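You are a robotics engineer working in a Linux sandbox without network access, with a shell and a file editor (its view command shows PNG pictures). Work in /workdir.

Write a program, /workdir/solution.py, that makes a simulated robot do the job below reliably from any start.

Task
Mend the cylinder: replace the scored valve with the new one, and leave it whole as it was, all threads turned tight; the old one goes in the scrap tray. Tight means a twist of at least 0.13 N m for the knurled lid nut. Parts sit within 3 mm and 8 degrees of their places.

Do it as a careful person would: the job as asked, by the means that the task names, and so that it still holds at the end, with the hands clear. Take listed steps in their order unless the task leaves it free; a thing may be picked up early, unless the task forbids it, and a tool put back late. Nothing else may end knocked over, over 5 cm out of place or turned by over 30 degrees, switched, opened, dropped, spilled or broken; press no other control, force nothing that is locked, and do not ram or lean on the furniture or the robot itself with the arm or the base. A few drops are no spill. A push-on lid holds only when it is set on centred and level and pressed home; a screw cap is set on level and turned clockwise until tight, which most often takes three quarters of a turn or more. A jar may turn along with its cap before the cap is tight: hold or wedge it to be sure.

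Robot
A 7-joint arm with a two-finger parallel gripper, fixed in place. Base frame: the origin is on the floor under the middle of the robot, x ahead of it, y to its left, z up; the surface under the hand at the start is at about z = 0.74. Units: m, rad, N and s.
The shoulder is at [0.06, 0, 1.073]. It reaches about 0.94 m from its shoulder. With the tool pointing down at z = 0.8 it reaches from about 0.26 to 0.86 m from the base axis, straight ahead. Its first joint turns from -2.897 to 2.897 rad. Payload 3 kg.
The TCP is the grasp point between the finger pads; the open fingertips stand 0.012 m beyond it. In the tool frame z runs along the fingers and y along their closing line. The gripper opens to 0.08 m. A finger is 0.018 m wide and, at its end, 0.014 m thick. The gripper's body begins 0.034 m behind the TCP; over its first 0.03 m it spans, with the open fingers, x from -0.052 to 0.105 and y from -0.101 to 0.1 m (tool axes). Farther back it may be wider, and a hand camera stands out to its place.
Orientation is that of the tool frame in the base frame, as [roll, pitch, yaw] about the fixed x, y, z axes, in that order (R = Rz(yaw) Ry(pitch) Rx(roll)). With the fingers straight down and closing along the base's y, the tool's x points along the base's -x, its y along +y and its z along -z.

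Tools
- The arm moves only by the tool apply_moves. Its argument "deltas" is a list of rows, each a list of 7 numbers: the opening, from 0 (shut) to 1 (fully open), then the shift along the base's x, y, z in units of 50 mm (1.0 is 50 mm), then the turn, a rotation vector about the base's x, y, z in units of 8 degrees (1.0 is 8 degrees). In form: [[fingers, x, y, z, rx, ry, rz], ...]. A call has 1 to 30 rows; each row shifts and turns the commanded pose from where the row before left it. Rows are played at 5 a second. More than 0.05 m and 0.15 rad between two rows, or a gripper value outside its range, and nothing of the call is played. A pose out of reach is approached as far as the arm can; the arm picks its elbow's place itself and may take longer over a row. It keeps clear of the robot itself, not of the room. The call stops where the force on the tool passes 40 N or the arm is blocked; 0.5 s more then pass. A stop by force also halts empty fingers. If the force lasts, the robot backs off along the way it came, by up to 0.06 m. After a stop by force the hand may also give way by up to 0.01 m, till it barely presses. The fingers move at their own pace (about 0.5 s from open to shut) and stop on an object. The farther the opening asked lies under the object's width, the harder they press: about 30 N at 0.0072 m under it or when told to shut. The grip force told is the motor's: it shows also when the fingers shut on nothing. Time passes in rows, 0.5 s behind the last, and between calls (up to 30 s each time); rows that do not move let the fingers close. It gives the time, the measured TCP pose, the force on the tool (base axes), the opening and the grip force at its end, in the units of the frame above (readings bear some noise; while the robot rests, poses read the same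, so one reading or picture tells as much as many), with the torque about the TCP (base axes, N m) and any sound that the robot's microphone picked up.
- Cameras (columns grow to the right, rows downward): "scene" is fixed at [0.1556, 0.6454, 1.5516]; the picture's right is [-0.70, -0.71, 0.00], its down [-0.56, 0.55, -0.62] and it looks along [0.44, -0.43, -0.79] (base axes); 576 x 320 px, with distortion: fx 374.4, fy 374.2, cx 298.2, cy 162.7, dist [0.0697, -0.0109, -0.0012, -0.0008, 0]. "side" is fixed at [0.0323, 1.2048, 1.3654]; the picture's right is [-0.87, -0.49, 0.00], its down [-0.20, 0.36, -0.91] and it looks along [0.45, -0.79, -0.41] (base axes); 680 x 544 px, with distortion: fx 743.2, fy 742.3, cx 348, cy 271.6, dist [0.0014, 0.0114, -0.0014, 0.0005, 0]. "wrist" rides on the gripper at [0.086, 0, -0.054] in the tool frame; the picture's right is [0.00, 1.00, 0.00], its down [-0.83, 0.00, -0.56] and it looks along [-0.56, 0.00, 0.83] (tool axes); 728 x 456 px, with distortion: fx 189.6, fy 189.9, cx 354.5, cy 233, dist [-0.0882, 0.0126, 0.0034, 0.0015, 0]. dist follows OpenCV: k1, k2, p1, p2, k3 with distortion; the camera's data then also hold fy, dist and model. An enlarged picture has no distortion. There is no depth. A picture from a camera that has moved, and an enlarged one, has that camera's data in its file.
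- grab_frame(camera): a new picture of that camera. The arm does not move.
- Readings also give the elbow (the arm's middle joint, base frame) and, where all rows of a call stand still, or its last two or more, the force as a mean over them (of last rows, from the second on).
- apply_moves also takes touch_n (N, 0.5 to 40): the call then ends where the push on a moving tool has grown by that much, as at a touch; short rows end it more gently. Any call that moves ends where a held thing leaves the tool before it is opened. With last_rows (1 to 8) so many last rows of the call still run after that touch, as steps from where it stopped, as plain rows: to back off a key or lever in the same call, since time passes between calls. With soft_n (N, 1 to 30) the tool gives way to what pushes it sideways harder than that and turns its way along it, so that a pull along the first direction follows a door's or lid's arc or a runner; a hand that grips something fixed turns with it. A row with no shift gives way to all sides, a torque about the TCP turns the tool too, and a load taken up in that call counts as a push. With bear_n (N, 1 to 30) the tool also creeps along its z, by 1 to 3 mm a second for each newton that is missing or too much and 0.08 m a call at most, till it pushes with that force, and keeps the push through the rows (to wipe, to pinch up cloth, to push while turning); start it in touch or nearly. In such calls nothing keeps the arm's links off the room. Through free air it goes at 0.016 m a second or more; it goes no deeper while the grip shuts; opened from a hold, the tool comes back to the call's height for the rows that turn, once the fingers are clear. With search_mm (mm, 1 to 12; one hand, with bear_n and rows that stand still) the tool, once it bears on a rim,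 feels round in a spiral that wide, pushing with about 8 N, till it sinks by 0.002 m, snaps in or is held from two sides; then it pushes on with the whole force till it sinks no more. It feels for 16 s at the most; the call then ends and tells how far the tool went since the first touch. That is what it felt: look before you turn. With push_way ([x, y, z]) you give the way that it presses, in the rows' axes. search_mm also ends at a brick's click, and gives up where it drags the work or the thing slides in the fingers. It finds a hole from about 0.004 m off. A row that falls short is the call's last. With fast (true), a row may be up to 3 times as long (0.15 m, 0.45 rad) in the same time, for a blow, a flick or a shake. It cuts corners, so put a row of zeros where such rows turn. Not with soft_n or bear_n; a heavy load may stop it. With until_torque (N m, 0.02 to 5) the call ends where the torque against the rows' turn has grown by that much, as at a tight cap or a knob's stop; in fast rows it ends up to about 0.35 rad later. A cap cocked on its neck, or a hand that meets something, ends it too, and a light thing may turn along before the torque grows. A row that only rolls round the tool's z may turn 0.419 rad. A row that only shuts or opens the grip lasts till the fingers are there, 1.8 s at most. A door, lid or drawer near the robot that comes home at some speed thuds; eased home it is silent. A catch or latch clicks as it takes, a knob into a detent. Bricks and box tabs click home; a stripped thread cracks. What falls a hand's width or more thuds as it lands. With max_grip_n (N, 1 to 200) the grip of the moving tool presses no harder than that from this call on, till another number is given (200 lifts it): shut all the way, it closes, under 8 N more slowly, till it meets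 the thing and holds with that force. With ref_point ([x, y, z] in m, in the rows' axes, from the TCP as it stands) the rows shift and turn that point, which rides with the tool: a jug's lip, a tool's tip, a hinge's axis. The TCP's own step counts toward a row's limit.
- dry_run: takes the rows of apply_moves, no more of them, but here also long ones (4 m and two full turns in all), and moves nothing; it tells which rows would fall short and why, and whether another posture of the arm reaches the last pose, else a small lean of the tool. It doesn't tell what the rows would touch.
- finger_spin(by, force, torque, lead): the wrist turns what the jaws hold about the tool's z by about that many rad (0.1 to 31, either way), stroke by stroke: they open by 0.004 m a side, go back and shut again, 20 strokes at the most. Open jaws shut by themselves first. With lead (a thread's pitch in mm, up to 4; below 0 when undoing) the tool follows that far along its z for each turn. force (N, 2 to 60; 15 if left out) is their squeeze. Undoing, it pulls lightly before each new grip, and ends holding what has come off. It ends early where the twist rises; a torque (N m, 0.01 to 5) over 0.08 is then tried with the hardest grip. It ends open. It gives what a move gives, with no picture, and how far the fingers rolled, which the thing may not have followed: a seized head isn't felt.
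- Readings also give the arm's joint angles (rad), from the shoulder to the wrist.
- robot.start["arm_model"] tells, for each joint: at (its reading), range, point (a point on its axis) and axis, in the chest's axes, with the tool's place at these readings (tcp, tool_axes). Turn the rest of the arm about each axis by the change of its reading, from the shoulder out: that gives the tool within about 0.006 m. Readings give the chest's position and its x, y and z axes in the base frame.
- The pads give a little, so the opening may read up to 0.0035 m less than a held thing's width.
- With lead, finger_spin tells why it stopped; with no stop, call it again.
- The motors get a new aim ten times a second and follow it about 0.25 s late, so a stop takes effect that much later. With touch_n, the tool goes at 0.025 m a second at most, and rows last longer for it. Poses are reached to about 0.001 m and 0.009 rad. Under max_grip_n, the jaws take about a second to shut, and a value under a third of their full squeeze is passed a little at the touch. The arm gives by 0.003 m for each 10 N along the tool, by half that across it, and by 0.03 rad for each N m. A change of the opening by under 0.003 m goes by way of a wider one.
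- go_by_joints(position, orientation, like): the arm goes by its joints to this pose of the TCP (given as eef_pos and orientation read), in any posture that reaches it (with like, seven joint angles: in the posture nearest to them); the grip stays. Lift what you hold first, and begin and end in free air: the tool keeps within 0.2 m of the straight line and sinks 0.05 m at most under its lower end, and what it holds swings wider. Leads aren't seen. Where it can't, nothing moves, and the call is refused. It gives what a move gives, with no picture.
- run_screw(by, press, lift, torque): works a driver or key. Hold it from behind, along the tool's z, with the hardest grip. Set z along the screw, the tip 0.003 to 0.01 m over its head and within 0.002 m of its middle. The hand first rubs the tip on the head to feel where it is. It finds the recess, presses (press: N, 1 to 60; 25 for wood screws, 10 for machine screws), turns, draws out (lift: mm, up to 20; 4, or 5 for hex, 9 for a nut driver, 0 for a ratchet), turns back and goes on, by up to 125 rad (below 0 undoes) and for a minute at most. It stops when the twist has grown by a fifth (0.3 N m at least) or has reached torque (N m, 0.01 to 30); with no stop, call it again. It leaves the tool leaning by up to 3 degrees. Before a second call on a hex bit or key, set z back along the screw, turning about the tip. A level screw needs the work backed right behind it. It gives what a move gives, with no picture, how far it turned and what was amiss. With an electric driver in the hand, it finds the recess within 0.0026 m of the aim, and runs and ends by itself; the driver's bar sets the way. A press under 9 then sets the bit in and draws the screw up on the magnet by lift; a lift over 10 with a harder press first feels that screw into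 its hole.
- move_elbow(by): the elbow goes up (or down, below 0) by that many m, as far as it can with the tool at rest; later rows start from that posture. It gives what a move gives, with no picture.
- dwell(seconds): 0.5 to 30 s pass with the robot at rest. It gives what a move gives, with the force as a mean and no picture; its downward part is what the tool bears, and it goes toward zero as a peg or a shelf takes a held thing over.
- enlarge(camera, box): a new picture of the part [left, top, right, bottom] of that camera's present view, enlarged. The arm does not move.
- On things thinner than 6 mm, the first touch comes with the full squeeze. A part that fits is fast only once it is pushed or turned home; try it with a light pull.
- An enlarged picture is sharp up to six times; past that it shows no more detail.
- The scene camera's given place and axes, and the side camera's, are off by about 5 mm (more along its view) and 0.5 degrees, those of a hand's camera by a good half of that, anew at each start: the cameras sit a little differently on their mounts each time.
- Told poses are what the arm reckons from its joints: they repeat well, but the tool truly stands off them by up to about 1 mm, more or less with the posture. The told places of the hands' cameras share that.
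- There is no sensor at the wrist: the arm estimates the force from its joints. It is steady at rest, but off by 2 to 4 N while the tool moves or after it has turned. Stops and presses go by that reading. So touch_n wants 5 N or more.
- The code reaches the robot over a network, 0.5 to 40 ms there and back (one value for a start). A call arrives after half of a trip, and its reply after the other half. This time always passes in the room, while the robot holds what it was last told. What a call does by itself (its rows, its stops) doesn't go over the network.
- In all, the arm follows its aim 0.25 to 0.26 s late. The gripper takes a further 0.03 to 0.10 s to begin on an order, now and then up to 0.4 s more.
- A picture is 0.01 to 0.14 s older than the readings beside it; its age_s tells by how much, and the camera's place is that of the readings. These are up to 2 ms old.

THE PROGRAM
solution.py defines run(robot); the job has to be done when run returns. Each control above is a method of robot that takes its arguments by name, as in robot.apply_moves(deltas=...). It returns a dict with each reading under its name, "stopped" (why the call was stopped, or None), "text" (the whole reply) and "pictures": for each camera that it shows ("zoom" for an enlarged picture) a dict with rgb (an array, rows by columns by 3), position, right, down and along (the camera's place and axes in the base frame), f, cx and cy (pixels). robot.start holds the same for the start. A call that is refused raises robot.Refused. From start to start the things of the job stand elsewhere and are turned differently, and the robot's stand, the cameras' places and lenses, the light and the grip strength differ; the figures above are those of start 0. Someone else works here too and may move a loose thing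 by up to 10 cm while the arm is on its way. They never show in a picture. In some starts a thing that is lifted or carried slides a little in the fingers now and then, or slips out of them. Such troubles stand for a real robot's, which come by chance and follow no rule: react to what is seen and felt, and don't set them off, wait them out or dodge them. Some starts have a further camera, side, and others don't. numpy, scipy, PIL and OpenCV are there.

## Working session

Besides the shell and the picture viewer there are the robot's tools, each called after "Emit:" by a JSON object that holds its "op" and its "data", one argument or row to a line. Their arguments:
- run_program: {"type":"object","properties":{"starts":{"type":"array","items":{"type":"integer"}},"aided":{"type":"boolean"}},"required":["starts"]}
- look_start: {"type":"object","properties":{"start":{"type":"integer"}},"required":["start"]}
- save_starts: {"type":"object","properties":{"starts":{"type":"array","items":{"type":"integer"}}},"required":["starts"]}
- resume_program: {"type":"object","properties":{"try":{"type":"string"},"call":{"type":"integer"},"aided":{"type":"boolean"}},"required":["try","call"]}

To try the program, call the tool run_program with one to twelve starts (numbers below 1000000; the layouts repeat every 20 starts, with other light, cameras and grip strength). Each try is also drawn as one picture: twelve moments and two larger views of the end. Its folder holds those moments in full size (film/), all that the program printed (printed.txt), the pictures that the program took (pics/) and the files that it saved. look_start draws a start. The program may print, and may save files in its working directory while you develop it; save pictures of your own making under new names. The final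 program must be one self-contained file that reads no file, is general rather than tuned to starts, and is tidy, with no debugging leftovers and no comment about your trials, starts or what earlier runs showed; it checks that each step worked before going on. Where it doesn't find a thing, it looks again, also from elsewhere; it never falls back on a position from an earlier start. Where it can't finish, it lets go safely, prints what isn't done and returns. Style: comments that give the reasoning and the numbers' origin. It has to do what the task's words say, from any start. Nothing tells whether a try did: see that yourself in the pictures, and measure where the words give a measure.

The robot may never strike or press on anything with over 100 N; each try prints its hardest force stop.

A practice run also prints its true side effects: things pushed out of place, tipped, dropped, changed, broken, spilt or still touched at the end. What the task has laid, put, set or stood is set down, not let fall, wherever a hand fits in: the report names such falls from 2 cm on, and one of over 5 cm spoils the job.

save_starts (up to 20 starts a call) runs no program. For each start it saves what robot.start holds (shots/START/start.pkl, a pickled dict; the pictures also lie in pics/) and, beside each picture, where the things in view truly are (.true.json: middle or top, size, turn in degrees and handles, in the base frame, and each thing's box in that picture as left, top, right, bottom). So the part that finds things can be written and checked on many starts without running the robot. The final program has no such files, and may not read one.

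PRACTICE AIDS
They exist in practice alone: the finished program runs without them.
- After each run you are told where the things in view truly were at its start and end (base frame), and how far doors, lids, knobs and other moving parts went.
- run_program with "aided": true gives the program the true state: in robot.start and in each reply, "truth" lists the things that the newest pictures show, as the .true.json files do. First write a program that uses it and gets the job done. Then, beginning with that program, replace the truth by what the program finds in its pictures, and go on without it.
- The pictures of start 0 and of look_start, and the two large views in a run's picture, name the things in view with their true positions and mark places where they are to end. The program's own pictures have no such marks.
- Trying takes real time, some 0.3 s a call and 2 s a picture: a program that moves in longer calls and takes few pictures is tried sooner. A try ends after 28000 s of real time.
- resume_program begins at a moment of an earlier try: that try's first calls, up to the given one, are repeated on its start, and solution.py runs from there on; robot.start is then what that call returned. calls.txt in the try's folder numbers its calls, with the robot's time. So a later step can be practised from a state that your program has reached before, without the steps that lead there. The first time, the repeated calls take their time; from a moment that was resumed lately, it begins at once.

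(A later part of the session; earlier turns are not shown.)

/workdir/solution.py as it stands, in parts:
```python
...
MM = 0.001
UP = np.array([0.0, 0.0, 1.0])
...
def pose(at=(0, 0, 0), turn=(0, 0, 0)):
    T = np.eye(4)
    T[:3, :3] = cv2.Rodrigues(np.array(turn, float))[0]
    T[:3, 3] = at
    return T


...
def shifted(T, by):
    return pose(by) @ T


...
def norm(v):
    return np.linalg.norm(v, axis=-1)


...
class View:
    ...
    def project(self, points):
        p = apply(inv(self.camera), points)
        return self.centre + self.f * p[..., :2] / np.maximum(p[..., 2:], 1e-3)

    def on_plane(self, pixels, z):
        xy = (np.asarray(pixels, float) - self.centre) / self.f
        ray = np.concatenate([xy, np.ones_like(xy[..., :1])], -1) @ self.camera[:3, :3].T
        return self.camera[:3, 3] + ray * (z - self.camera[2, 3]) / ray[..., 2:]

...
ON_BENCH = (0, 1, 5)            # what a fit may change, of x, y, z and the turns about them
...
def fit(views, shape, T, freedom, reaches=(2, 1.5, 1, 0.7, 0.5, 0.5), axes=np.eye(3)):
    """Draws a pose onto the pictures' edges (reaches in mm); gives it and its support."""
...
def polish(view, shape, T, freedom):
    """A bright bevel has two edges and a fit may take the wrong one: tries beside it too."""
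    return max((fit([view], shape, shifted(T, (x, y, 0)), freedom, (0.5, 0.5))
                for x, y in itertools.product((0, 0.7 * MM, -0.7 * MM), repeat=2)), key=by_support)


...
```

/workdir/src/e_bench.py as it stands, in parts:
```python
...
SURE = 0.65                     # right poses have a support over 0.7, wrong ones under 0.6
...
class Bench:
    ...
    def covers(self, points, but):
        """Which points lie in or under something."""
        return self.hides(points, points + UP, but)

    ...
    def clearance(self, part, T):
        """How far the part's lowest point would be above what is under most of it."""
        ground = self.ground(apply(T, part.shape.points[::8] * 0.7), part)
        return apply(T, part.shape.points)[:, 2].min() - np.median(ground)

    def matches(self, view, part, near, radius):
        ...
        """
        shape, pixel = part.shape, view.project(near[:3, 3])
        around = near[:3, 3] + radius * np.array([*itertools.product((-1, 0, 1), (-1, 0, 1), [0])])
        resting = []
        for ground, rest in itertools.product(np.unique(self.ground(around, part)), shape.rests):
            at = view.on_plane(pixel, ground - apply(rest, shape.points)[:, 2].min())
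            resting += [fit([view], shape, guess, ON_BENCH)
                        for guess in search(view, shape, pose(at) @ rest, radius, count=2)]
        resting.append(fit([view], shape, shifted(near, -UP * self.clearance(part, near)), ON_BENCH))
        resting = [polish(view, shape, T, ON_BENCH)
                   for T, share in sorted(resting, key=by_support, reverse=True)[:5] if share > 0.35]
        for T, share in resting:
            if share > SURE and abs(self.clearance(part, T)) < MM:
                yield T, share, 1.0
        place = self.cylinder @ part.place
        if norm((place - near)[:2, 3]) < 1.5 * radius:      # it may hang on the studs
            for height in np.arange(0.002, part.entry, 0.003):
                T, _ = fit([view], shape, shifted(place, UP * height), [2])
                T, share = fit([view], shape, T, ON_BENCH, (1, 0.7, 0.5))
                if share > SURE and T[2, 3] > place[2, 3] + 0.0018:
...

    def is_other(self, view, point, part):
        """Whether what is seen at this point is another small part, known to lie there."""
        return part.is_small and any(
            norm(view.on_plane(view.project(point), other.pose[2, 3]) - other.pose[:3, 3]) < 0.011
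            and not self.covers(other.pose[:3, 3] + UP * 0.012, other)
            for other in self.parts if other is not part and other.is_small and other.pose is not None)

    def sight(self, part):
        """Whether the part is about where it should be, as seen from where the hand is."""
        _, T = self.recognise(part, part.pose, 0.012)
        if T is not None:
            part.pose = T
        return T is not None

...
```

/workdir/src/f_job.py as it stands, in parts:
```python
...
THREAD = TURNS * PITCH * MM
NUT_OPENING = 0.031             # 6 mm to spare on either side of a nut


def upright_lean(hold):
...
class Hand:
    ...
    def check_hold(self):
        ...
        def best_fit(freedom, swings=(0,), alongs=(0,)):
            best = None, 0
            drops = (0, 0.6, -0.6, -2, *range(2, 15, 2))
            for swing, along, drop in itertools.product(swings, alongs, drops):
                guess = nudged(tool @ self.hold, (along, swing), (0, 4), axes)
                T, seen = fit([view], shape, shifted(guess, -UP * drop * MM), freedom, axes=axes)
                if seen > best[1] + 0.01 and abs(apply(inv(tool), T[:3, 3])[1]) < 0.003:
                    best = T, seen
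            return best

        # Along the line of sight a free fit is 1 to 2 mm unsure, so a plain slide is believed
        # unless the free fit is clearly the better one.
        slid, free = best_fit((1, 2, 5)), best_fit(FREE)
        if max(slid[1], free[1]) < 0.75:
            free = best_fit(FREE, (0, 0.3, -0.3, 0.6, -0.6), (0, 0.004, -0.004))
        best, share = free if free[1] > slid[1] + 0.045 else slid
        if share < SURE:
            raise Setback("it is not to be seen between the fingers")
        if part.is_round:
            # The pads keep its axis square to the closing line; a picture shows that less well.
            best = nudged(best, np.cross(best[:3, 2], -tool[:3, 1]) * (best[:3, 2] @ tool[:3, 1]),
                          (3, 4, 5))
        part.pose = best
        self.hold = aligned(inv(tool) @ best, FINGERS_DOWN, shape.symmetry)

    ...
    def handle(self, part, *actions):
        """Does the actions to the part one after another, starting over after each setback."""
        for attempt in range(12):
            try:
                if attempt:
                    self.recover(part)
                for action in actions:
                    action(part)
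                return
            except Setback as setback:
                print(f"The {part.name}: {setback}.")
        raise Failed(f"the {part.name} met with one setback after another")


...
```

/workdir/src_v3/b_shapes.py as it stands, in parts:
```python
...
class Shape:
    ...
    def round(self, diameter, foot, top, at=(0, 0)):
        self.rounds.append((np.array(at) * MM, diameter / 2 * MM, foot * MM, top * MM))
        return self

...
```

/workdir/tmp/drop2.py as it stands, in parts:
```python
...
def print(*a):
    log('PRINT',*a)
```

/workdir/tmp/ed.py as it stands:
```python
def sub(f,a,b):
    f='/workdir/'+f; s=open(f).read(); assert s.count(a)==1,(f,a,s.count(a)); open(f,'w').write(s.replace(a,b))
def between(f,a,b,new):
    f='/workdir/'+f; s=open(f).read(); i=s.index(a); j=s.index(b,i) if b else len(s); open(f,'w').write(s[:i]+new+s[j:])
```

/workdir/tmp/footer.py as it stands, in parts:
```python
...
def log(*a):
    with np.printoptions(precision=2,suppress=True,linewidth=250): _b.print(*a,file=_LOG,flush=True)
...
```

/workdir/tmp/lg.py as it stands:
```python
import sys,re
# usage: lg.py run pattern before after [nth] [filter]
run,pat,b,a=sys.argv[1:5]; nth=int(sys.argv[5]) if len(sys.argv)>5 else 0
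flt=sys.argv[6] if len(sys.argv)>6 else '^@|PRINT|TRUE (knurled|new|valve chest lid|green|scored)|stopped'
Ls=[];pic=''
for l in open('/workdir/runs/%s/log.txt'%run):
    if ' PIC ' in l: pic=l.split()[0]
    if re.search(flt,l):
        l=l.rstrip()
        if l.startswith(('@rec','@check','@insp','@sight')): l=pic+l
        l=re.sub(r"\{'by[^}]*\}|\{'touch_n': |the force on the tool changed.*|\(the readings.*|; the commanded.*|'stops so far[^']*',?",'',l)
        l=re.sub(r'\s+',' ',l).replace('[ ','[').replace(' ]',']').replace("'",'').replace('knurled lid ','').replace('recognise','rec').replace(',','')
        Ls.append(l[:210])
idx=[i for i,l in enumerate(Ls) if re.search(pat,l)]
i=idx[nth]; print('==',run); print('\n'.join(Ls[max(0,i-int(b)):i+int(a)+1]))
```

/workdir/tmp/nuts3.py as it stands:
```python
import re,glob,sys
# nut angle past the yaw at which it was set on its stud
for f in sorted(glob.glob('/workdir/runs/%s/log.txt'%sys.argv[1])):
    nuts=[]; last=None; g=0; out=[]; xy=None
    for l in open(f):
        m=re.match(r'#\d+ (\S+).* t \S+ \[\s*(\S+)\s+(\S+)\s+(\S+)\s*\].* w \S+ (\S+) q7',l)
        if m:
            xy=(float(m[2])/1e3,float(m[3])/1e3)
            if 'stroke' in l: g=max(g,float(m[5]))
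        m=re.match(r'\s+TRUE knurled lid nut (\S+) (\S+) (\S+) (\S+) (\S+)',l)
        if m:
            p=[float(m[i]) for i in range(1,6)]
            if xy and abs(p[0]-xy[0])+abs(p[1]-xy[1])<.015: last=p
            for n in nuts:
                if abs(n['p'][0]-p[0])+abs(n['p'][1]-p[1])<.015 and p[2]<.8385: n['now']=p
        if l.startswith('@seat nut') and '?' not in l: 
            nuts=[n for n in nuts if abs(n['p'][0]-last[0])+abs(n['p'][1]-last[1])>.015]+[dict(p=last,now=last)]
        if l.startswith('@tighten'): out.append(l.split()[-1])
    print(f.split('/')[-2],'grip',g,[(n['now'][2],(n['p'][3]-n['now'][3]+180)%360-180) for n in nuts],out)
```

Emit:
{"op": "run_program", "data": {
  "starts": [40,44,52,53,54,55,56,57,58,59,60,61],
  "aided": true
}}

```text
start 40: the program ran to its end; ended at 1370 s after 568 calls; force stops 0; side effects: none; picture: runs/024_start40/film.png
truly, at the start (base frame, m): new valve middle [0.591, 0.543, 0.751], turned -131.0 degrees; green valve chest middle [0.605, 0.345, 0.811], turned -90.0 degrees; valve chest lid middle [0.605, 0.345, 0.824], turned -90.0 degrees; knurled lid nut middle [0.62, 0.316, 0.834], turned -90.0 degrees; knurled lid nut middle [0.59, 0.374, 0.834], turned -90.0 degrees; scrap tray top [0.582, 0.105, 0.744], turned -99.0 degrees; scrap tray middle [0.582, 0.105, 0.746], turned -99.0 degrees
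truly, at the end (base frame, m): new valve middle [0.605, 0.345, 0.809], turned -90.0 degrees; green valve chest middle [0.605, 0.345, 0.811], turned -90.0 degrees; valve chest lid middle [0.605, 0.345, 0.824], turned -90.0 degrees; knurled lid nut middle [0.619, 0.316, 0.834], turned -125.0 degrees; knurled lid nut middle [0.59, 0.374, 0.834], turned -136.0 degrees; scored valve middle [0.582, 0.104, 0.751], turned -90.0 degrees; scrap tray top [0.582, 0.105, 0.744], turned -99.0 degrees; scrap tray middle [0.582, 0.105, 0.746], turned -99.0 degrees; lagged steam cylinder middle [0.604, 0.345, 0.789], turned -90.0 degrees; valve chest leaflet middle [0.922, 0.235, 0.873], turned -91.0 degrees
The nut: it was not felt to resist the twist.
The new valve is in, both nuts are tight and the old valve is in the scrap tray.

start 44: the program ran to its end; ended at 1293 s after 524 calls; force stops 0; side effects: none; picture: runs/024_start44/film.png
truly, at the start (base frame, m): new valve middle [0.603, 0.393, 0.747], turned 49.0 degrees; green valve chest middle [0.705, 0.345, 0.811], turned -90.0 degrees; valve chest lid middle [0.705, 0.345, 0.824], turned -90.0 degrees; knurled lid nut middle [0.72, 0.316, 0.834], turned -90.0 degrees; knurled lid nut middle [0.69, 0.374, 0.834], turned -90.0 degrees; scrap tray top [0.738, 0.133, 0.744], turned -100.0 degrees
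truly, at the end (base frame, m): new valve middle [0.704, 0.345, 0.809], turned 90.0 degrees; green valve chest middle [0.704, 0.346, 0.811], turned -90.0 degrees; valve chest lid middle [0.704, 0.345, 0.824], turned -91.0 degrees; knurled lid nut middle [0.719, 0.316, 0.834], turned -120.0 degrees; knurled lid nut middle [0.689, 0.374, 0.834], turned -130.0 degrees; scored valve middle [0.739, 0.128, 0.751], turned -90.0 degrees; scrap tray top [0.738, 0.133, 0.744], turned -100.0 degrees; scrap tray middle [0.738, 0.133, 0.746], turned -100.0 degrees; valve chest leaflet middle [0.982, 0.21, 0.873], turned -77.0 degrees; lagged steam cylinder middle [0.704, 0.345, 0.789], turned -90.0 degrees
The new valve: it needs a new grip before it can be fitted.
The nut: it is no longer where it was.
The new valve is in, both nuts are tight and the old valve is in the scrap tray.

start 52: the program ran to its end; ended at 1165 s after 480 calls; force stops 0; side effects: none; picture: runs/024_start52/film.png
truly, at the start (base frame, m): new valve middle [0.498, 0.446, 0.747], turned -162.0 degrees; green valve chest middle [0.655, 0.345, 0.811], turned -90.0 degrees; valve chest lid middle [0.655, 0.345, 0.824], turned -90.0 degrees; knurled lid nut middle [0.67, 0.316, 0.834], turned -90.0 degrees; knurled lid nut middle [0.64, 0.374, 0.834], turned -90.0 degrees; scrap tray top [0.694, 0.164, 0.744], turned -88.0 degrees; lagged steam cylinder middle [0.655, 0.345, 0.789], turned -90.0 degrees
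truly, at the end (base frame, m): new valve middle [0.655, 0.345, 0.809], turned -90.0 degrees; green valve chest middle [0.654, 0.344, 0.811], turned -90.0 degrees; valve chest lid middle [0.655, 0.344, 0.824], turned -90.0 degrees; knurled lid nut middle [0.669, 0.316, 0.834], turned -120.0 degrees; knurled lid nut middle [0.639, 0.374, 0.834], turned -135.0 degrees; scored valve middle [0.696, 0.16, 0.751], turned -90.0 degrees; scrap tray top [0.694, 0.164, 0.744], turned -88.0 degrees; scrap tray middle [0.694, 0.164, 0.746], turned -88.0 degrees; valve chest leaflet middle [0.934, 0.195, 0.873], turned -95.0 degrees; lagged steam cylinder middle [0.654, 0.345, 0.789], turned -90.0 degrees
The new valve is in, both nuts are tight and the old valve is in the scrap tray.

start 53: the program ran to its end; ended at 770 s after 402 calls; force stops 1, the hardest at 40 N; side effects: none; picture: runs/024_start53/film.png
truly, at the start (base frame, m): new valve middle [0.619, 0.533, 0.751], turned -115.0 degrees; green valve chest middle [0.605, 0.295, 0.811], turned -90.0 degrees; valve chest lid middle [0.605, 0.295, 0.824], turned -90.0 degrees; knurled lid nut middle [0.62, 0.266, 0.834], turned -90.0 degrees; knurled lid nut middle [0.59, 0.324, 0.834], turned -90.0 degrees; scrap tray top [0.615, 0.086, 0.744], turned -110.0 degrees
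truly, at the end (base frame, m): new valve middle [0.429, 0.506, 0.747], turned -90.0 degrees; green valve chest middle [0.475, 0.166, 0.749], turned -90.0 degrees; valve chest lid middle [0.428, 0.395, 0.744], turned -90.0 degrees; knurled lid nut middle [0.464, 0.298, 0.746], turned -90.0 degrees; knurled lid nut middle [0.415, 0.252, 0.746], turned -90.0 degrees; scored valve middle [0.615, 0.079, 0.751], turned -90.0 degrees; scrap tray top [0.615, 0.086, 0.744], turned -110.0 degrees; shallow blue tray middle [0.627, 0.536, 0.746], turned -82.0 degrees; lagged steam cylinder middle [0.605, 0.295, 0.789], turned -90.0 degrees
The new valve: it slipped out of the fingers.
The new valve: it needs a new grip before it can be fitted.
The new valve: it does not stand upright yet.
The new valve: it needs a new grip before it can be fitted.
The new valve: it does not stand upright yet.
The new valve: it lies otherwise than it seemed to.
The new valve: it slipped out of the fingers.
The new valve: it needs a new grip before it can be fitted.
The new valve: it does not stand upright yet.
The new valve: it needs a new grip before it can be fitted.
The new valve: it does not sit in its place.
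The new valve: it needs a new grip before it can be fitted.
Stopped, as the new valve met with one setback after another. Not done: fit the new valve; fit the chest; fit the lid; screw a nut on; screw a nut on; tighten a nut; tighten a nut; check the scrap tray.

start 54: the program ran to its end; ended at 1529 s after 612 calls; force stops 0; side effects: none; picture: runs/024_start54/film.png
truly, at the start (base frame, m): new valve middle [0.536, 0.496, 0.747], turned -2.0 degrees; green valve chest middle [0.705, 0.295, 0.811], turned -90.0 degrees; valve chest lid middle [0.705, 0.295, 0.824], turned -90.0 degrees; knurled lid nut middle [0.72, 0.266, 0.834], turned -90.0 degrees; knurled lid nut middle [0.69, 0.324, 0.834], turned -90.0 degrees; scrap tray top [0.723, 0.091, 0.744], turned -110.0 degrees; lagged steam cylinder middle [0.705, 0.295, 0.789], turned -90.0 degrees
truly, at the end (base frame, m): new valve middle [0.703, 0.295, 0.809], turned -90.0 degrees; green valve chest middle [0.704, 0.294, 0.811], turned -90.0 degrees; valve chest lid middle [0.704, 0.295, 0.824], turned -90.0 degrees; knurled lid nut middle [0.718, 0.266, 0.834], turned 51.0 degrees; knurled lid nut middle [0.688, 0.324, 0.834], turned -122.0 degrees; scored valve middle [0.721, 0.087, 0.751], turned -90.0 degrees; scrap tray top [0.723, 0.091, 0.744], turned -110.0 degrees; scrap tray middle [0.723, 0.091, 0.746], turned -110.0 degrees; lagged steam cylinder middle [0.703, 0.295, 0.789], turned -90.0 degrees; valve chest leaflet middle [0.996, 0.204, 0.873], turned -94.0 degrees
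The nut: it was not felt to resist the twist.
The new valve is in, both nuts are tight and the old valve is in the scrap tray.

start 55: the program ran to its end; ended at 1189 s after 520 calls; force stops 0; side effects: none; picture: runs/024_start55/film.png
truly, at the start (base frame, m): new valve middle [0.605, 0.461, 0.751], turned 58.0 degrees; green valve chest middle [0.655, 0.245, 0.811], turned -90.0 degrees; valve chest lid middle [0.655, 0.245, 0.824], turned -90.0 degrees; knurled lid nut middle [0.67, 0.216, 0.834], turned -90.0 degrees; knurled lid nut middle [0.64, 0.274, 0.834], turned -90.0 degrees; scrap tray top [0.685, 0.06, 0.744], turned -125.0 degrees; scrap tray middle [0.685, 0.06, 0.746], turned -125.0 degrees
truly, at the end (base frame, m): new valve middle [0.653, 0.245, 0.809], turned 90.0 degrees; green valve chest middle [0.654, 0.245, 0.811], turned -90.0 degrees; valve chest lid middle [0.654, 0.245, 0.824], turned -91.0 degrees; knurled lid nut middle [0.669, 0.216, 0.834], turned -125.0 degrees; knurled lid nut middle [0.639, 0.274, 0.834], turned -128.0 degrees; scored valve middle [0.686, 0.053, 0.751], turned -90.0 degrees; scrap tray top [0.685, 0.06, 0.744], turned -125.0 degrees; scrap tray middle [0.685, 0.06, 0.746], turned -125.0 degrees; lagged steam cylinder middle [0.654, 0.245, 0.789], turned -90.0 degrees; valve chest leaflet middle [0.948, 0.157, 0.873], turned -87.0 degrees
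The lid: it is no longer where it was.
The new valve is in, both nuts are tight and the old valve is in the scrap tray.

start 56: the program ran to its end; ended at 1226 s after 507 calls; force stops 0; side effects: none; picture: runs/024_start56/film.png
truly, at the start (base frame, m): new valve middle [0.511, 0.493, 0.747], turned -16.0 degrees; green valve chest middle [0.605, 0.395, 0.811], turned -90.0 degrees; valve chest lid middle [0.605, 0.395, 0.824], turned -90.0 degrees; knurled lid nut middle [0.62, 0.366, 0.834], turned -90.0 degrees; knurled lid nut middle [0.59, 0.424, 0.834], turned -90.0 degrees; scrap tray top [0.645, 0.196, 0.744], turned -105.0 degrees; lagged steam cylinder middle [0.605, 0.395, 0.789], turned -90.0 degrees
truly, at the end (base frame, m): new valve middle [0.602, 0.394, 0.809], turned -90.0 degrees; green valve chest middle [0.603, 0.395, 0.811], turned -89.0 degrees; valve chest lid middle [0.603, 0.394, 0.824], turned -89.0 degrees; knurled lid nut middle [0.618, 0.366, 0.834], turned -124.0 degrees; knurled lid nut middle [0.588, 0.423, 0.834], turned -123.0 degrees; scored valve middle [0.645, 0.192, 0.751], turned -90.0 degrees; scrap tray top [0.645, 0.196, 0.744], turned -105.0 degrees; scrap tray middle [0.645, 0.196, 0.746], turned -105.0 degrees; lagged steam cylinder middle [0.603, 0.395, 0.789], turned -90.0 degrees; valve chest leaflet middle [0.907, 0.299, 0.873], turned -85.0 degrees
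The new valve is in, both nuts are tight and the old valve is in the scrap tray.

start 57: the program ran to its end; ended at 1215 s after 498 calls; force stops 0; side effects: none; picture: runs/024_start57/film.png
truly, at the start (base frame, m): new valve middle [0.569, 0.496, 0.751], turned 66.0 degrees; green valve chest middle [0.605, 0.295, 0.811], turned -90.0 degrees; valve chest lid middle [0.605, 0.295, 0.824], turned -90.0 degrees; knurled lid nut middle [0.62, 0.266, 0.834], turned -90.0 degrees; knurled lid nut middle [0.59, 0.324, 0.834], turned -90.0 degrees; scrap tray top [0.616, 0.107, 0.744], turned -80.0 degrees; lagged steam cylinder middle [0.605, 0.295, 0.789], turned -90.0 degrees; scrap tray middle [0.616, 0.107, 0.746], turned -80.0 degrees
truly, at the end (base frame, m): new valve middle [0.603, 0.296, 0.809], turned 90.0 degrees; green valve chest middle [0.604, 0.296, 0.811], turned -90.0 degrees; valve chest lid middle [0.603, 0.296, 0.824], turned -89.0 degrees; knurled lid nut middle [0.619, 0.267, 0.834], turned -123.0 degrees; knurled lid nut middle [0.589, 0.325, 0.834], turned -120.0 degrees; scored valve middle [0.616, 0.105, 0.751], turned -90.0 degrees; scrap tray top [0.616, 0.107, 0.744], turned -80.0 degrees; scrap tray middle [0.616, 0.107, 0.746], turned -80.0 degrees; lagged steam cylinder middle [0.604, 0.296, 0.789], turned -90.0 degrees; valve chest leaflet middle [0.922, 0.156, 0.873], turned -88.0 degrees
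The nut: it slipped out of the fingers.
The lid: it slipped out of the fingers.
The new valve is in, both nuts are tight and the old valve is in the scrap tray.

start 58: the program ran to its end; ended at 1220 s after 500 calls; force stops 0; side effects: none; picture: runs/024_start58/film.png
truly, at the start (base frame, m): new valve middle [0.096, 0.715, 0.751], turned 109.0 degrees; green valve chest middle [0.29, 0.636, 0.811], turned -45.0 degrees; valve chest lid middle [0.29, 0.636, 0.824], turned -45.0 degrees; knurled lid nut middle [0.321, 0.626, 0.834], turned -45.0 degrees; knurled lid nut middle [0.259, 0.646, 0.834], turned -45.0 degrees; scrap tray top [0.468, 0.518, 0.744], turned -37.0 degrees; scrap tray middle [0.468, 0.518, 0.746], turned -37.0 degrees; lagged steam cylinder middle [0.29, 0.636, 0.789], turned -45.0 degrees
truly, at the end (base frame, m): new valve middle [0.289, 0.634, 0.809], turned 135.0 degrees; green valve chest middle [0.29, 0.635, 0.811], turned -46.0 degrees; valve chest lid middle [0.29, 0.635, 0.824], turned -45.0 degrees; knurled lid nut middle [0.32, 0.625, 0.834], turned -96.0 degrees; knurled lid nut middle [0.258, 0.645, 0.834], turned -76.0 degrees; scored valve middle [0.471, 0.519, 0.751], turned -45.0 degrees; scrap tray top [0.468, 0.518, 0.744], turned -37.0 degrees; scrap tray middle [0.468, 0.518, 0.746], turned -37.0 degrees; valve chest leaflet middle [0.576, 0.749, 0.873], turned -39.0 degrees; lagged steam cylinder middle [0.289, 0.635, 0.789], turned -45.0 degrees
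The new valve is in, both nuts are tight and the old valve is in the scrap tray.

start 59: the program ran to its end; ended at 1324 s after 569 calls; force stops 0; side effects: none; picture: runs/024_start59/film.png
truly, at the start (base frame, m): new valve middle [0.618, -0.092, 0.747], turned 31.0 degrees; green valve chest middle [0.707, -0.148, 0.811], turned -135.0 degrees; valve chest lid middle [0.707, -0.148, 0.824], turned -135.0 degrees; knurled lid nut middle [0.697, -0.18, 0.834], turned -135.0 degrees; knurled lid nut middle [0.717, -0.117, 0.834], turned -135.0 degrees; scrap tray top [0.56, -0.305, 0.744], turned -132.0 degrees; lagged steam cylinder middle [0.707, -0.148, 0.789], turned -135.0 degrees
truly, at the end (base frame, m): new valve middle [0.705, -0.147, 0.809], turned 45.0 degrees; green valve chest middle [0.705, -0.147, 0.811], turned -135.0 degrees; valve chest lid middle [0.706, -0.147, 0.824], turned -135.0 degrees; knurled lid nut middle [0.696, -0.178, 0.834], turned -162.0 degrees; knurled lid nut middle [0.716, -0.116, 0.834], turned -164.0 degrees; scored valve middle [0.56, -0.309, 0.751], turned -135.0 degrees; scrap tray top [0.56, -0.305, 0.744], turned -132.0 degrees; scrap tray middle [0.56, -0.305, 0.746], turned -132.0 degrees; lagged steam cylinder middle [0.706, -0.147, 0.789], turned -135.0 degrees; valve chest leaflet middle [0.816, -0.45, 0.873], turned -132.0 degrees
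The lid: it slipped out of the fingers.
The new valve: it needs a new grip before it can be fitted.
The lid: it is no longer where it was.
The lid: it slipped out of the fingers.
The new valve is in, both nuts are tight and the old valve is in the scrap tray.

start 60: the program ran to its end; ended at 1172 s after 498 calls; force stops 0; side effects: none; picture: runs/024_start60/film.png
truly, at the start (base frame, m): new valve middle [0.59, 0.543, 0.751], turned -131.0 degrees; green valve chest middle [0.605, 0.345, 0.811], turned -90.0 degrees; valve chest lid middle [0.605, 0.345, 0.824], turned -90.0 degrees; knurled lid nut middle [0.62, 0.316, 0.834], turned -90.0 degrees; knurled lid nut middle [0.59, 0.374, 0.834], turned -90.0 degrees; scrap tray top [0.582, 0.105, 0.744], turned -99.0 degrees
truly, at the end (base frame, m): new valve middle [0.604, 0.345, 0.809], turned -90.0 degrees; green valve chest middle [0.604, 0.345, 0.811], turned -90.0 degrees; valve chest lid middle [0.604, 0.345, 0.824], turned -90.0 degrees; knurled lid nut middle [0.619, 0.316, 0.834], turned -121.0 degrees; knurled lid nut middle [0.589, 0.374, 0.834], turned -129.0 degrees; scored valve middle [0.582, 0.104, 0.751], turned -90.0 degrees; scrap tray top [0.582, 0.105, 0.744], turned -99.0 degrees; scrap tray middle [0.582, 0.105, 0.746], turned -99.0 degrees; lagged steam cylinder middle [0.604, 0.345, 0.789], turned -90.0 degrees; valve chest leaflet middle [0.921, 0.235, 0.873], turned -91.0 degrees
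The nut: it is no longer where it was.
The new valve is in, both nuts are tight and the old valve is in the scrap tray.

start 61: the program ran to its end; ended at 1515 s after 642 calls; force stops 0; side effects: none; picture: runs/024_start61/film.png
truly, at the start (base frame, m): new valve middle [0.619, 0.662, 0.753], turned 35.0 degrees; green valve chest middle [0.605, 0.395, 0.811], turned -90.0 degrees; valve chest lid middle [0.605, 0.395, 0.824], turned -90.0 degrees; knurled lid nut middle [0.62, 0.366, 0.834], turned -90.0 degrees; knurled lid nut middle [0.59, 0.424, 0.834], turned -90.0 degrees; scrap tray top [0.644, 0.193, 0.744], turned -91.0 degrees; lagged steam cylinder middle [0.605, 0.395, 0.789], turned -90.0 degrees
truly, at the end (base frame, m): new valve middle [0.605, 0.395, 0.809], turned -90.0 degrees; green valve chest middle [0.605, 0.395, 0.811], turned -90.0 degrees; valve chest lid middle [0.605, 0.395, 0.824], turned -90.0 degrees; knurled lid nut middle [0.62, 0.366, 0.834], turned -128.0 degrees; knurled lid nut middle [0.589, 0.424, 0.834], turned -114.0 degrees; scored valve middle [0.645, 0.187, 0.751], turned -90.0 degrees; scrap tray top [0.644, 0.193, 0.744], turned -91.0 degrees; scrap tray middle [0.644, 0.193, 0.746], turned -91.0 degrees; lagged steam cylinder middle [0.605, 0.395, 0.789], turned -90.0 degrees; valve chest leaflet middle [0.923, 0.268, 0.873], turned -91.0 degrees
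The chest: it slipped out of the fingers.
The new valve: it needs a new grip before it can be fitted.
The lid: it slipped out of the fingers.
The lid: it needs a new grip before it can be fitted.
The nut: it was not felt to resist the twist.
The new valve is in, both nuts are tight and the old valve is in the scrap tray.
```

```bash
cd /workdir && python tmp/nuts3.py '024*'; python tmp/lg.py 024_start53 "@choose_grasp new valve" 0 400 | grep -v "^#[0-9]*@rec.* 0$" | cut -c1-170 | head -230
```

```text
024_start40 grip 33.6 [(0.834, 36.0), (0.834, 43.0)] ['2', '4', '4']
024_start44 grip 37.7 [(0.834, 28.0), (0.834, 35.0)] ['3', '4']
024_start52 grip 40.4 [(0.834, 30.0), (0.834, 45.0)] ['4', '4']
024_start53 grip 41.0 [] []
024_start54 grip 38.5 [(0.834, 38.0), (0.834, 31.0)] ['2', '3', '3']
024_start55 grip 40.7 [(0.834, 34.0), (0.834, 36.0)] ['3', '4']
024_start56 grip 33.7 [(0.834, 34.0), (0.834, 32.0)] ['3', '4']
024_start57 grip 22.8 [(0.834, 28.0), (0.834, 29.0)] ['4', '4']
024_start58 grip 21.7 [(0.834, 51.0), (0.834, 30.0)] ['4', '3']
024_start59 grip 24.6 [(0.834, 27.0), (0.834, 27.0)] ['4', '3']
024_start60 grip 39.4 [(0.834, 34.0), (0.834, 39.0)] ['4', '4']
024_start61 grip 27.5 [(0.834, 33.0), (0.834, 23.0)] ['2', '3', '4']
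== 024_start53
@choose_grasp new valve -0.34 [618.6 533. 760.3] [0. -0. 63.3] 0.034
#170@rec new valve [619. 533. 752.] (0.98 177 [620.2 533. 751.8] [0. 0. 64.2])
 TRUE new valve 0.62 0.533 0.771 -115.0 0
#177@check_hold new valve 0.98 [0. -0.1 8.6] [0. -0.1 -0.3] -0.01
 TRUE new valve 0.62 0.532 0.864 -115.0 0
#179 seat>visit_cylinder>travel>move t 476.5 [609. 324.8 874.] [-3.133 -0.004 -1.641] F [0.1 -0.3 1.4] Tz 0.09 w 0.0 29.3 q7 -0.73 [heard: thud stopped in row 10: the hel
 TRUE new valve 0.627 0.436 0.751 -172.0 180
@seat ? NameError("name offset is not defined")
PRINT The new valve: it slipped out of the fingers.
#184@rec new valve [609. 325. 865.] (0.87 103 [626.8 436.2 752.5] [179.5 0.1 8.2])
@choose_grasp new valve 8.26 [625.9 442.1 761.5] [0.1 30. 98.3] 0.036
#190@rec new valve [627. 436. 752.] (0.69 37 [627.2 437.2 751.8] [180. 0. 7.9])
 TRUE new valve 0.628 0.437 0.771 -172.0 180
 TRUE new valve 0.627 0.437 0.771 -172.0 180
 TRUE new valve 0.628 0.437 0.771 -172.0 180
#199@check_hold new valve 0.98 [2.4 -0.2 11.6] [-151.2 0.7 -89.8] 0.21
@seat ? NameError("name offset is not defined")
PRINT The new valve: it needs a new grip before it can be fitted.
 TRUE new valve 0.628 0.436 0.771 -172.0 180
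 TRUE new valve 0.627 0.436 0.861 -172.0 180
 TRUE new valve 0.378 0.122 0.859 -180.0 120
 TRUE new valve 0.379 0.122 0.776 -180.0 120
#204 recover>park>set_down>lower>feel 6} t 512.2 [377.8 119.1 765.6] [3.137 0.525 -1.567] F [1.7 -0.5 -0.2] Tz 0.11 w 0.0234 41.5 q7 -2.81 [stopped in row 14: 
 TRUE new valve 0.378 0.122 0.753 -180.0 120
 TRUE new valve 0.378 0.116 0.751 -180.0 90
#208@rec new valve [378. 123. 754.] (0.89 113 [378.2 118.4 751.1] [90. 0. -179.5])
PRINT The new valve: it does not stand upright yet.
#213@rec new valve [378. 118. 751.] (0.88 106 [377.7 118.3 751.1] [90. 0. -179.9])
@choose_grasp new valve 2.88 [377.7 124.3 756.9] [0. 44. 90.1] 0.036
#219@rec new valve [378. 118. 751.] (0.95 105 [376.5 115.5 751.1] [90. 0. 179.9])
 TRUE new valve 0.378 0.116 0.771 -180.0 90
#226@check_hold new valve 0.93 [0.6 -0.2 8.5] [-46.1 -0. -90.] 0.01
@seat ? NameError("name offset is not defined")
PRINT The new valve: it needs a new grip before it can be fitted.
 TRUE new valve 0.377 0.116 0.867 -180.0 90
 TRUE new valve 0.464 0.504 0.867 90.0 16
 TRUE new valve 0.465 0.504 0.777 90.0 16
 TRUE new valve 0.465 0.504 0.75 90.0 16
 TRUE new valve 0.466 0.504 0.747 89.0 0
#235@rec new valve [465. 501. 748.] (0.73 71 [461. 503. 747.8] [-180. 0. 90.])
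PRINT The new valve: it does not stand upright yet.
#240@rec new valve [461. 503. 748.] (0.72 69 [460.9 501.9 747.8] [180. 0. 89.4])
@choose_grasp new valve 6.69 [460.9 507.9 756.9] [0. 44. 89.4] 0.034
#246@rec new valve [461. 502. 748.] (0.92 146 [465.3 502.9 747.8] [0. 0. 88.9])
PRINT The new valve: it lies otherwise than it seemed to.
#251@rec new valve [465. 503. 748.] (0.93 154 [465.3 502.9 747.8] [0. 0. 88.8])
@choose_grasp new valve -0.36 [465.3 502.9 756.3] [0. -0. 88.8] 0.034
#257@rec new valve [465. 503. 748.] (0.97 164 [464.7 501.9 747.8] [0. 0. 88.8])
 TRUE new valve 0.466 0.504 0.748 89.0 0
 TRUE new valve 0.465 0.504 0.768 89.0 0
#265@check_hold new valve 0.96 [-0.1 -0.1 8.7] [-0. 0. 1.] 0.01
 TRUE new valve 0.502 0.502 0.747 107.0 180
#267 seat>visit_cylinder>travel>move t 596.0 [466.4 500.5 874.6] [-3.135 -0.002 -1.59] F [-0.1 -0.4 -2.4] Tz -0.13 w 0.0 31.9 q7 -1.129 [stopped in row 1: the held thing 
@seat ? NameError("name offset is not defined")
PRINT The new valve: it slipped out of the fingers.
#278@rec new valve [501. 501. 747.] (0.78 113 [500.4 501.5 747.8] [180. 0. 106.8])
@choose_grasp new valve 7.09 [502.1 495.8 762.9] [-0. -30. 106.8] 0.034
#284@rec new valve [500. 502. 748.] (0.95 114 [501.8 499.3 747.8] [180. 0. 107.1])
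#290 take>grip t 626.8 [504.6 493. 766.5] [-3.14 0.524 -1.271] F [-2.1 0.5 4.0] Tz -0.2 w 0.0208 41.3 q7 -2.096 [stopped in row 1: the force on the tool passed its limit 
 TRUE new valve 0.502 0.503 0.749 106.0 177
 TRUE new valve 0.502 0.503 0.767 106.0 176
#293@check_hold new valve 0.89 [1.5 0.3 21.] [178. 31.4 1.4] 0.17
@seat ? NameError("name offset is not defined")
PRINT The new valve: it needs a new grip before it can be fitted.
 TRUE new valve 0.502 0.503 0.853 106.0 176
 TRUE new valve 0.44 0.505 0.858 85.0 104
 TRUE new valve 0.441 0.505 0.779 85.0 104
#298 recover>park>set_down>lower>feel 6} t 640.8 [441.1 519.3 766.7] [3.14 -0.766 -1.573] F [0.3 0.1 -0.8] Tz -0.11 w 0.0208 40.9 q7 -0.777 [stopped in row 16: 
 TRUE new valve 0.441 0.505 0.753 85.0 102
 TRUE new valve 0.441 0.506 0.752 -93.0 90
#302@rec new valve [441. 504. 753.] (0.86 89 [440.8 504.5 752.1] [93.5 90. 0.])
PRINT The new valve: it does not stand upright yet.
#307@rec new valve [441. 505. 752.] (0.88 93 [440.8 504.5 752.1] [93.4 90. 0.])
@choose_grasp new valve 2.46 [440.8 504.5 755.9] [-0. -15. 86.6] 0.034
#313@rec new valve [441. 505. 752.] (0.9 150 [440.1 502.8 752.1] [93.6 90. 0.])
 TRUE new valve 0.44 0.506 0.752 -22.0 90
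 TRUE new valve 0.44 0.506 0.771 -23.0 90
 TRUE new valve 0.441 0.506 0.771 -23.0 90
#322@check_hold new valve 0.98 [-0.4 -0.1 5.6] [2.1 -74. -1.] 0.06
@seat ? NameError("name offset is not defined")
PRINT The new valve: it needs a new grip before it can be fitted.
 TRUE new valve 0.441 0.506 0.771 -22.0 90
 TRUE new valve 0.44 0.506 0.869 -31.0 90
 TRUE new valve 0.429 0.504 0.87 -90.0 31
 TRUE new valve 0.429 0.505 0.78 -90.0 31
#327 recover>park>set_down>lower>feel 6} t 677.1 [428.8 507.3 755.8] [-3.14 -0.766 -1.571] F [0.2 -2.5 2.7] Tz -0.03 w 0.0216 40.4 q7 -0.801 [stopped in row 16: 
 TRUE new valve 0.429 0.505 0.752 -90.0 31
 TRUE new valve 0.429 0.507 0.747 -90.0 0
#331@rec new valve [429. 504. 752.] (0.92 149 [428.6 505.3 747.8] [0. 0. 90.1])
@choose_grasp new valve -0.36 [428.6 505.3 756.3] [0. -0. 90.1] 0.034
#337@rec new valve [429. 505. 748.] (0.97 183 [427.9 504. 747.8] [0. 0. 90.4])
 TRUE new valve 0.428 0.507 0.747 -90.0 0
 TRUE new valve 0.429 0.506 0.767 -90.0 0
#343@check_hold new valve 0.92 [0. -0.1 9.1] [-0. -0.3 0.7] 0.03
 TRUE new valve 0.428 0.505 0.864 -90.0 0
 TRUE new valve 0.606 0.297 0.864 -89.0 0
 TRUE new valve 0.606 0.296 0.837 -89.0 0
 TRUE new valve 0.606 0.297 0.837 -89.0 0
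#348@check_hold new valve 0.93 [0. -0.1 9.] [-0. -0.3 0.4] 0.02
@cylinder_in [603.8 293. 802.3] [0. 0. 89.3] 0.72
 TRUE new valve 0.605 0.294 0.816 -90.0 1
#353@check_hold new valve 0.96 [-3.1 -0.1 12.7] [-0.2 -1.1 0.5] 0.07
 TRUE new valve 0.605 0.292 0.819 -90.0 2
#356@check_hold new valve 0.94 [-3.1 -0.1 12.8] [-0.2 -1.1 0.5] 0.01
 TRUE new valve 0.604 0.292 0.819 -90.0 2
#361 seat>feel 6} t 716.4 [603.9 290.1 821.6] [-3.138 -0.026 -1.574] F [-1.6 -1.4 2.8] Tz -0.05 w 0.0213 41.0 q7 -1.658 [stopped in row 6: 
 TRUE new valve 0.605 0.292 0.812 -90.0 2
 TRUE new valve 0.605 0.292 0.811 -90.0 7
@seat new valve (0 0) [-0.1 -0.3 -1.1] [-0. 0.3 0.]
@cylinder_in [604.2 293.4 802.3] [0. 0. 89.7] 0.67
@cylinder_in [603. 294.5 802.3] [0. 0. 89.4] 0.68
#371@inspect new valve 0.87 [-3.2 0.5 1.9] [1.7 6.6 0.4] 0.13
PRINT The new valve: it does not sit in its place.
#376@rec new valve [604. 293. 810.] (0.88 148 [603.8 291.8 809.8] [0. 0. 92.5])
@choose_grasp new valve -0.36 [603.8 291.8 818.3] [0. -0. 92.5] 0.034
#382@rec new valve [604. 292. 810.] (0.95 116 [603.6 291. 809.7] [0.8 7.3 90.3])
 TRUE new valve 0.604 0.292 0.811 -90.0 7
 TRUE new valve 0.604 0.292 0.83 -90.0 7
#391@check_hold new valve 0.91 [0.4 -0.1 7.7] [-0. 7.9 0.6] 0.02
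@seat ? NameError("name offset is not defined")
PRINT The new valve: it needs a new grip before it can be fitted.
PRINT Stopped as the new valve met with one setback after another. Not done: fit the new valve; fit the chest; fit the lid; screw a nut on; screw a nut on; tighten a nut;
 TRUE new valve 0.604 0.292 0.866 -90.0 7
 TRUE new valve 0.428 0.507 0.867 -90.0 1
 TRUE new valve 0.429 0.506 0.774 -91.0 1
#396 stand_clear>park>set_down>lower>feel 6} t 763.1 [428.3 503.3 754.6] [-3.138 0.14 -1.583] F [-0.1 -1.1 -2.0] Tz 0.14 w 0.0213 41.4 q7 -1.398 [stopped in row 16: 
 TRUE new valve 0.429 0.506 0.748 -90.0 1
 TRUE new valve 0.429 0.506 0.747 -90.0 0
#400@rec new valve [428. 504. 747.] (0.96 166 [427.9 503. 747.8] [0. 0. 89.6])
```

```bash
cd /workdir && cat > tmp/holds.py <<'E'
import re,glob,sys
import numpy as np
n=0
for f in sorted(sum((glob.glob('/workdir/runs/%s/log.txt'%p) for p in sys.argv[1:]),[])):
    prev=None; call=0
    for l in open(f):
        if l.startswith('#'): call=l.split()[0]
        if l.startswith('@choose'): prev=None; g=l.strip()[14:]
        if l.startswith('@check_hold') and '?' not in l:
            name=re.match(r'@check_hold (\D+) ',l)[1]; v=np.array(list(map(float,re.findall(r'-?\d+\.\d*',l))))
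            n+=1
            if v[-1]>0.045:
                if prev is None:
                    if abs(v[1])>1.2: print(f.split('/')[-2],call,name,'FIRST',v[0],v[1:7],v[-1],g[:22])
                elif abs(v[1]-prev[1])>0.7: print(f.split('/')[-2],call,name,v[0],'d',np.round(v[1:7]-prev[1:7],1),v[-1])
            prev=v
print(n)
E
python -c "
import numpy as np; np.set_printoptions(suppress=True); import sys; sys.argv=['x','017*','022*','024*']; exec(open('tmp/holds.py').read())"
```

```text
017_start20 #213 new valve 0.97 d [-1.4 -0.2  0.7 -1.2  0.5 -0.1] 0.06
017_start21 #149 chest FIRST 0.77 [-1.5 -0.2  6.1 -0.2  0.5 -0.4] 0.12 chest -0.36 [605.  394
017_start27 #126 chest FIRST 0.92 [-1.4 -0.2 17.6 -0.5 -0.1  0.1] 0.15 chest -0.36 [655.3 295
017_start27 #157 scored valve 0.93 d [-1.  -0.1  1.   0.3  0.8  0.4] 0.05
017_start39 #258 chest FIRST 0.88 [-1.3 -0.1  6.   0.  -0.  -0.1] 0.16 chest -0.36 [663.5  95
017_start6 #131 chest FIRST 0.82 [-1.3 -0.1  5.8 -0.2  0.1 -0.1] 0.1 chest -0.36 [ 601.5 -2
022_start41 #84 nut FIRST 0.95 [-1.4 -0.1  9.2 -0.  -0.9  0. ] 0.09 nut -0.36 [589.5 424.6
022_start43 #227 new valve FIRST 0.95 [ 5.1  0.5 15.2 -1.2 -2.  -1.3] 0.05 new valve 0.43 [537.7 
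022_start48 #125 chest FIRST 0.88 [-1.4 -0.   6.4 -0.1 -0.3 -0.1] 0.17 chest -0.36 [704.3 345
024_start40 #105 nut FIRST 0.95 [-1.4 -0.1  7.6  0.  -1.7 -0.1] 0.07 nut -0.36 [590.8 373.5
024_start40 #151 chest FIRST 0.78 [-1.3 -0.2  6.3 -0.3  0.5 -0.5] 0.13 chest -0.36 [605.6 344
024_start53 #199 new valve FIRST 0.98 [   2.4   -0.2   11.6 -151.2    0.7  -89.8] 0.21 new valve 8.26 [625.9 
024_start53 #293 new valve FIRST 0.89 [  1.5   0.3  21.  178.   31.4   1.4] 0.17 new valve 7.09 [502.1 
024_start53 #353 new valve 0.96 d [-3.1  0.   3.7 -0.2 -0.8  0.1] 0.07
024_start54 #195 chest FIRST 0.85 [-1.3  0.1  5.7 -0.2  0.  -0.5] 0.09 chest -0.36 [704.5 294
024_start58 #132 chest FIRST 0.85 [-1.7 -0.2  5.7 -0.2  0.2 -0.7] 0.1 chest -0.36 [290.1 636
024_start61 #340 lid FIRST 0.95 [ 3.2  0.1 12.6 -3.4  5.4 -0.3] 0.35 lid 0.89 [601.1 393.5 
797
```

```bash
cd /workdir && cat > tmp/e.py <<'E'
exec(open('tmp/ed.py').read())
f='src/f_job.py'
sub(f,"            best = None, 0\n","            best = tool @ self.hold, 0\n")
sub(f,'''        # Along the line of sight a free fit is 1 to 2 mm unsure, so a plain slide is believed
        # unless the free fit is clearly the better one.
''','''        # Bevels leave a free fit some mm unsure along the line of sight, so the farther it
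        # lies from a plain slide, the more it has to beat that by.
''')
sub(f,'''        best, share = free if free[1] > slid[1] + 0.045 else slid
''','''        margin = 0.03 + 0.015 * norm((free[0] - slid[0])[:3, 3]) / MM
        best, share = free if free[1] > slid[1] + margin or slid[1] < SURE else slid
''')
sub(f,"for attempt in range(12):","for attempt in range(ATTEMPTS):")
sub(f,"NUT_OPENING = 0.031             # 6 mm to spare on either side of a nut\n","NUT_OPENING = 0.031             # 6 mm to spare on either side of a nut\nATTEMPTS = 24                   # for each step; righting a tumbled part alone takes four\n")
f='src/e_bench.py'
sub(f,'''        resting.append(fit([view], shape, shifted(near, -UP * self.clearance(part, near)), ON_BENCH))
        resting = [polish(view, shape, T, ON_BENCH)
                   for T, share in sorted(resting, key=by_support, reverse=True)[:5] if share > 0.35]
''','''        lowered = shifted(near, -UP * self.clearance(part, near))
        resting.append(fit([view], shape, lowered, ON_BENCH))
        resting.sort(key=by_support, reverse=True)
        resting = [polish(view, shape, T, ON_BENCH) for T, share in resting[:5] if share > 0.35]
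''')
between(f,"    def is_other(","    def sight(self",'''    def is_other(self, view, point, part):
        """Whether what is seen at this point is another small part, known to lie there."""
        places = [other.pose[:3, 3] for other in self.parts
                  if other is not part and other.is_small and other.pose is not None]
        return part.is_small and any(norm(view.on_plane(view.project(point), at[2]) - at) < 0.011
                                     and not self.covers(at + UP * 0.013, part) for at in places)

''')
E
python tmp/e.py; awk 'length>100{print FILENAME": "FNR": "length}' src/*.py; tmp/build.sh; python - <<'E'
import re,ast
s=open('/workdir/solution.py').read()
t=ast.parse(s)
names=[n.name for n in ast.walk(t) if isinstance(n,(ast.FunctionDef,ast.ClassDef))]+[x.id for n in t.body if isinstance(n,ast.Assign) for x in ast.walk(n.targets[0]) if isinstance(x,ast.Name)]
print([n for n in names if len(re.findall(r'\b'+n+r'\b',s))<2])
attrs=set(re.findall(r'self\.(\w+)',s)); print([a for a in attrs if len(re.findall(r'\.'+a+r'\b',s))<2 and 'def '+a not in s])
print(re.findall(r'.*(?:truth|open\(|pickle|trial|start \d|run \d).*',s))
E
```

```text
1591 solution.py
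['run']
[]
[]
```

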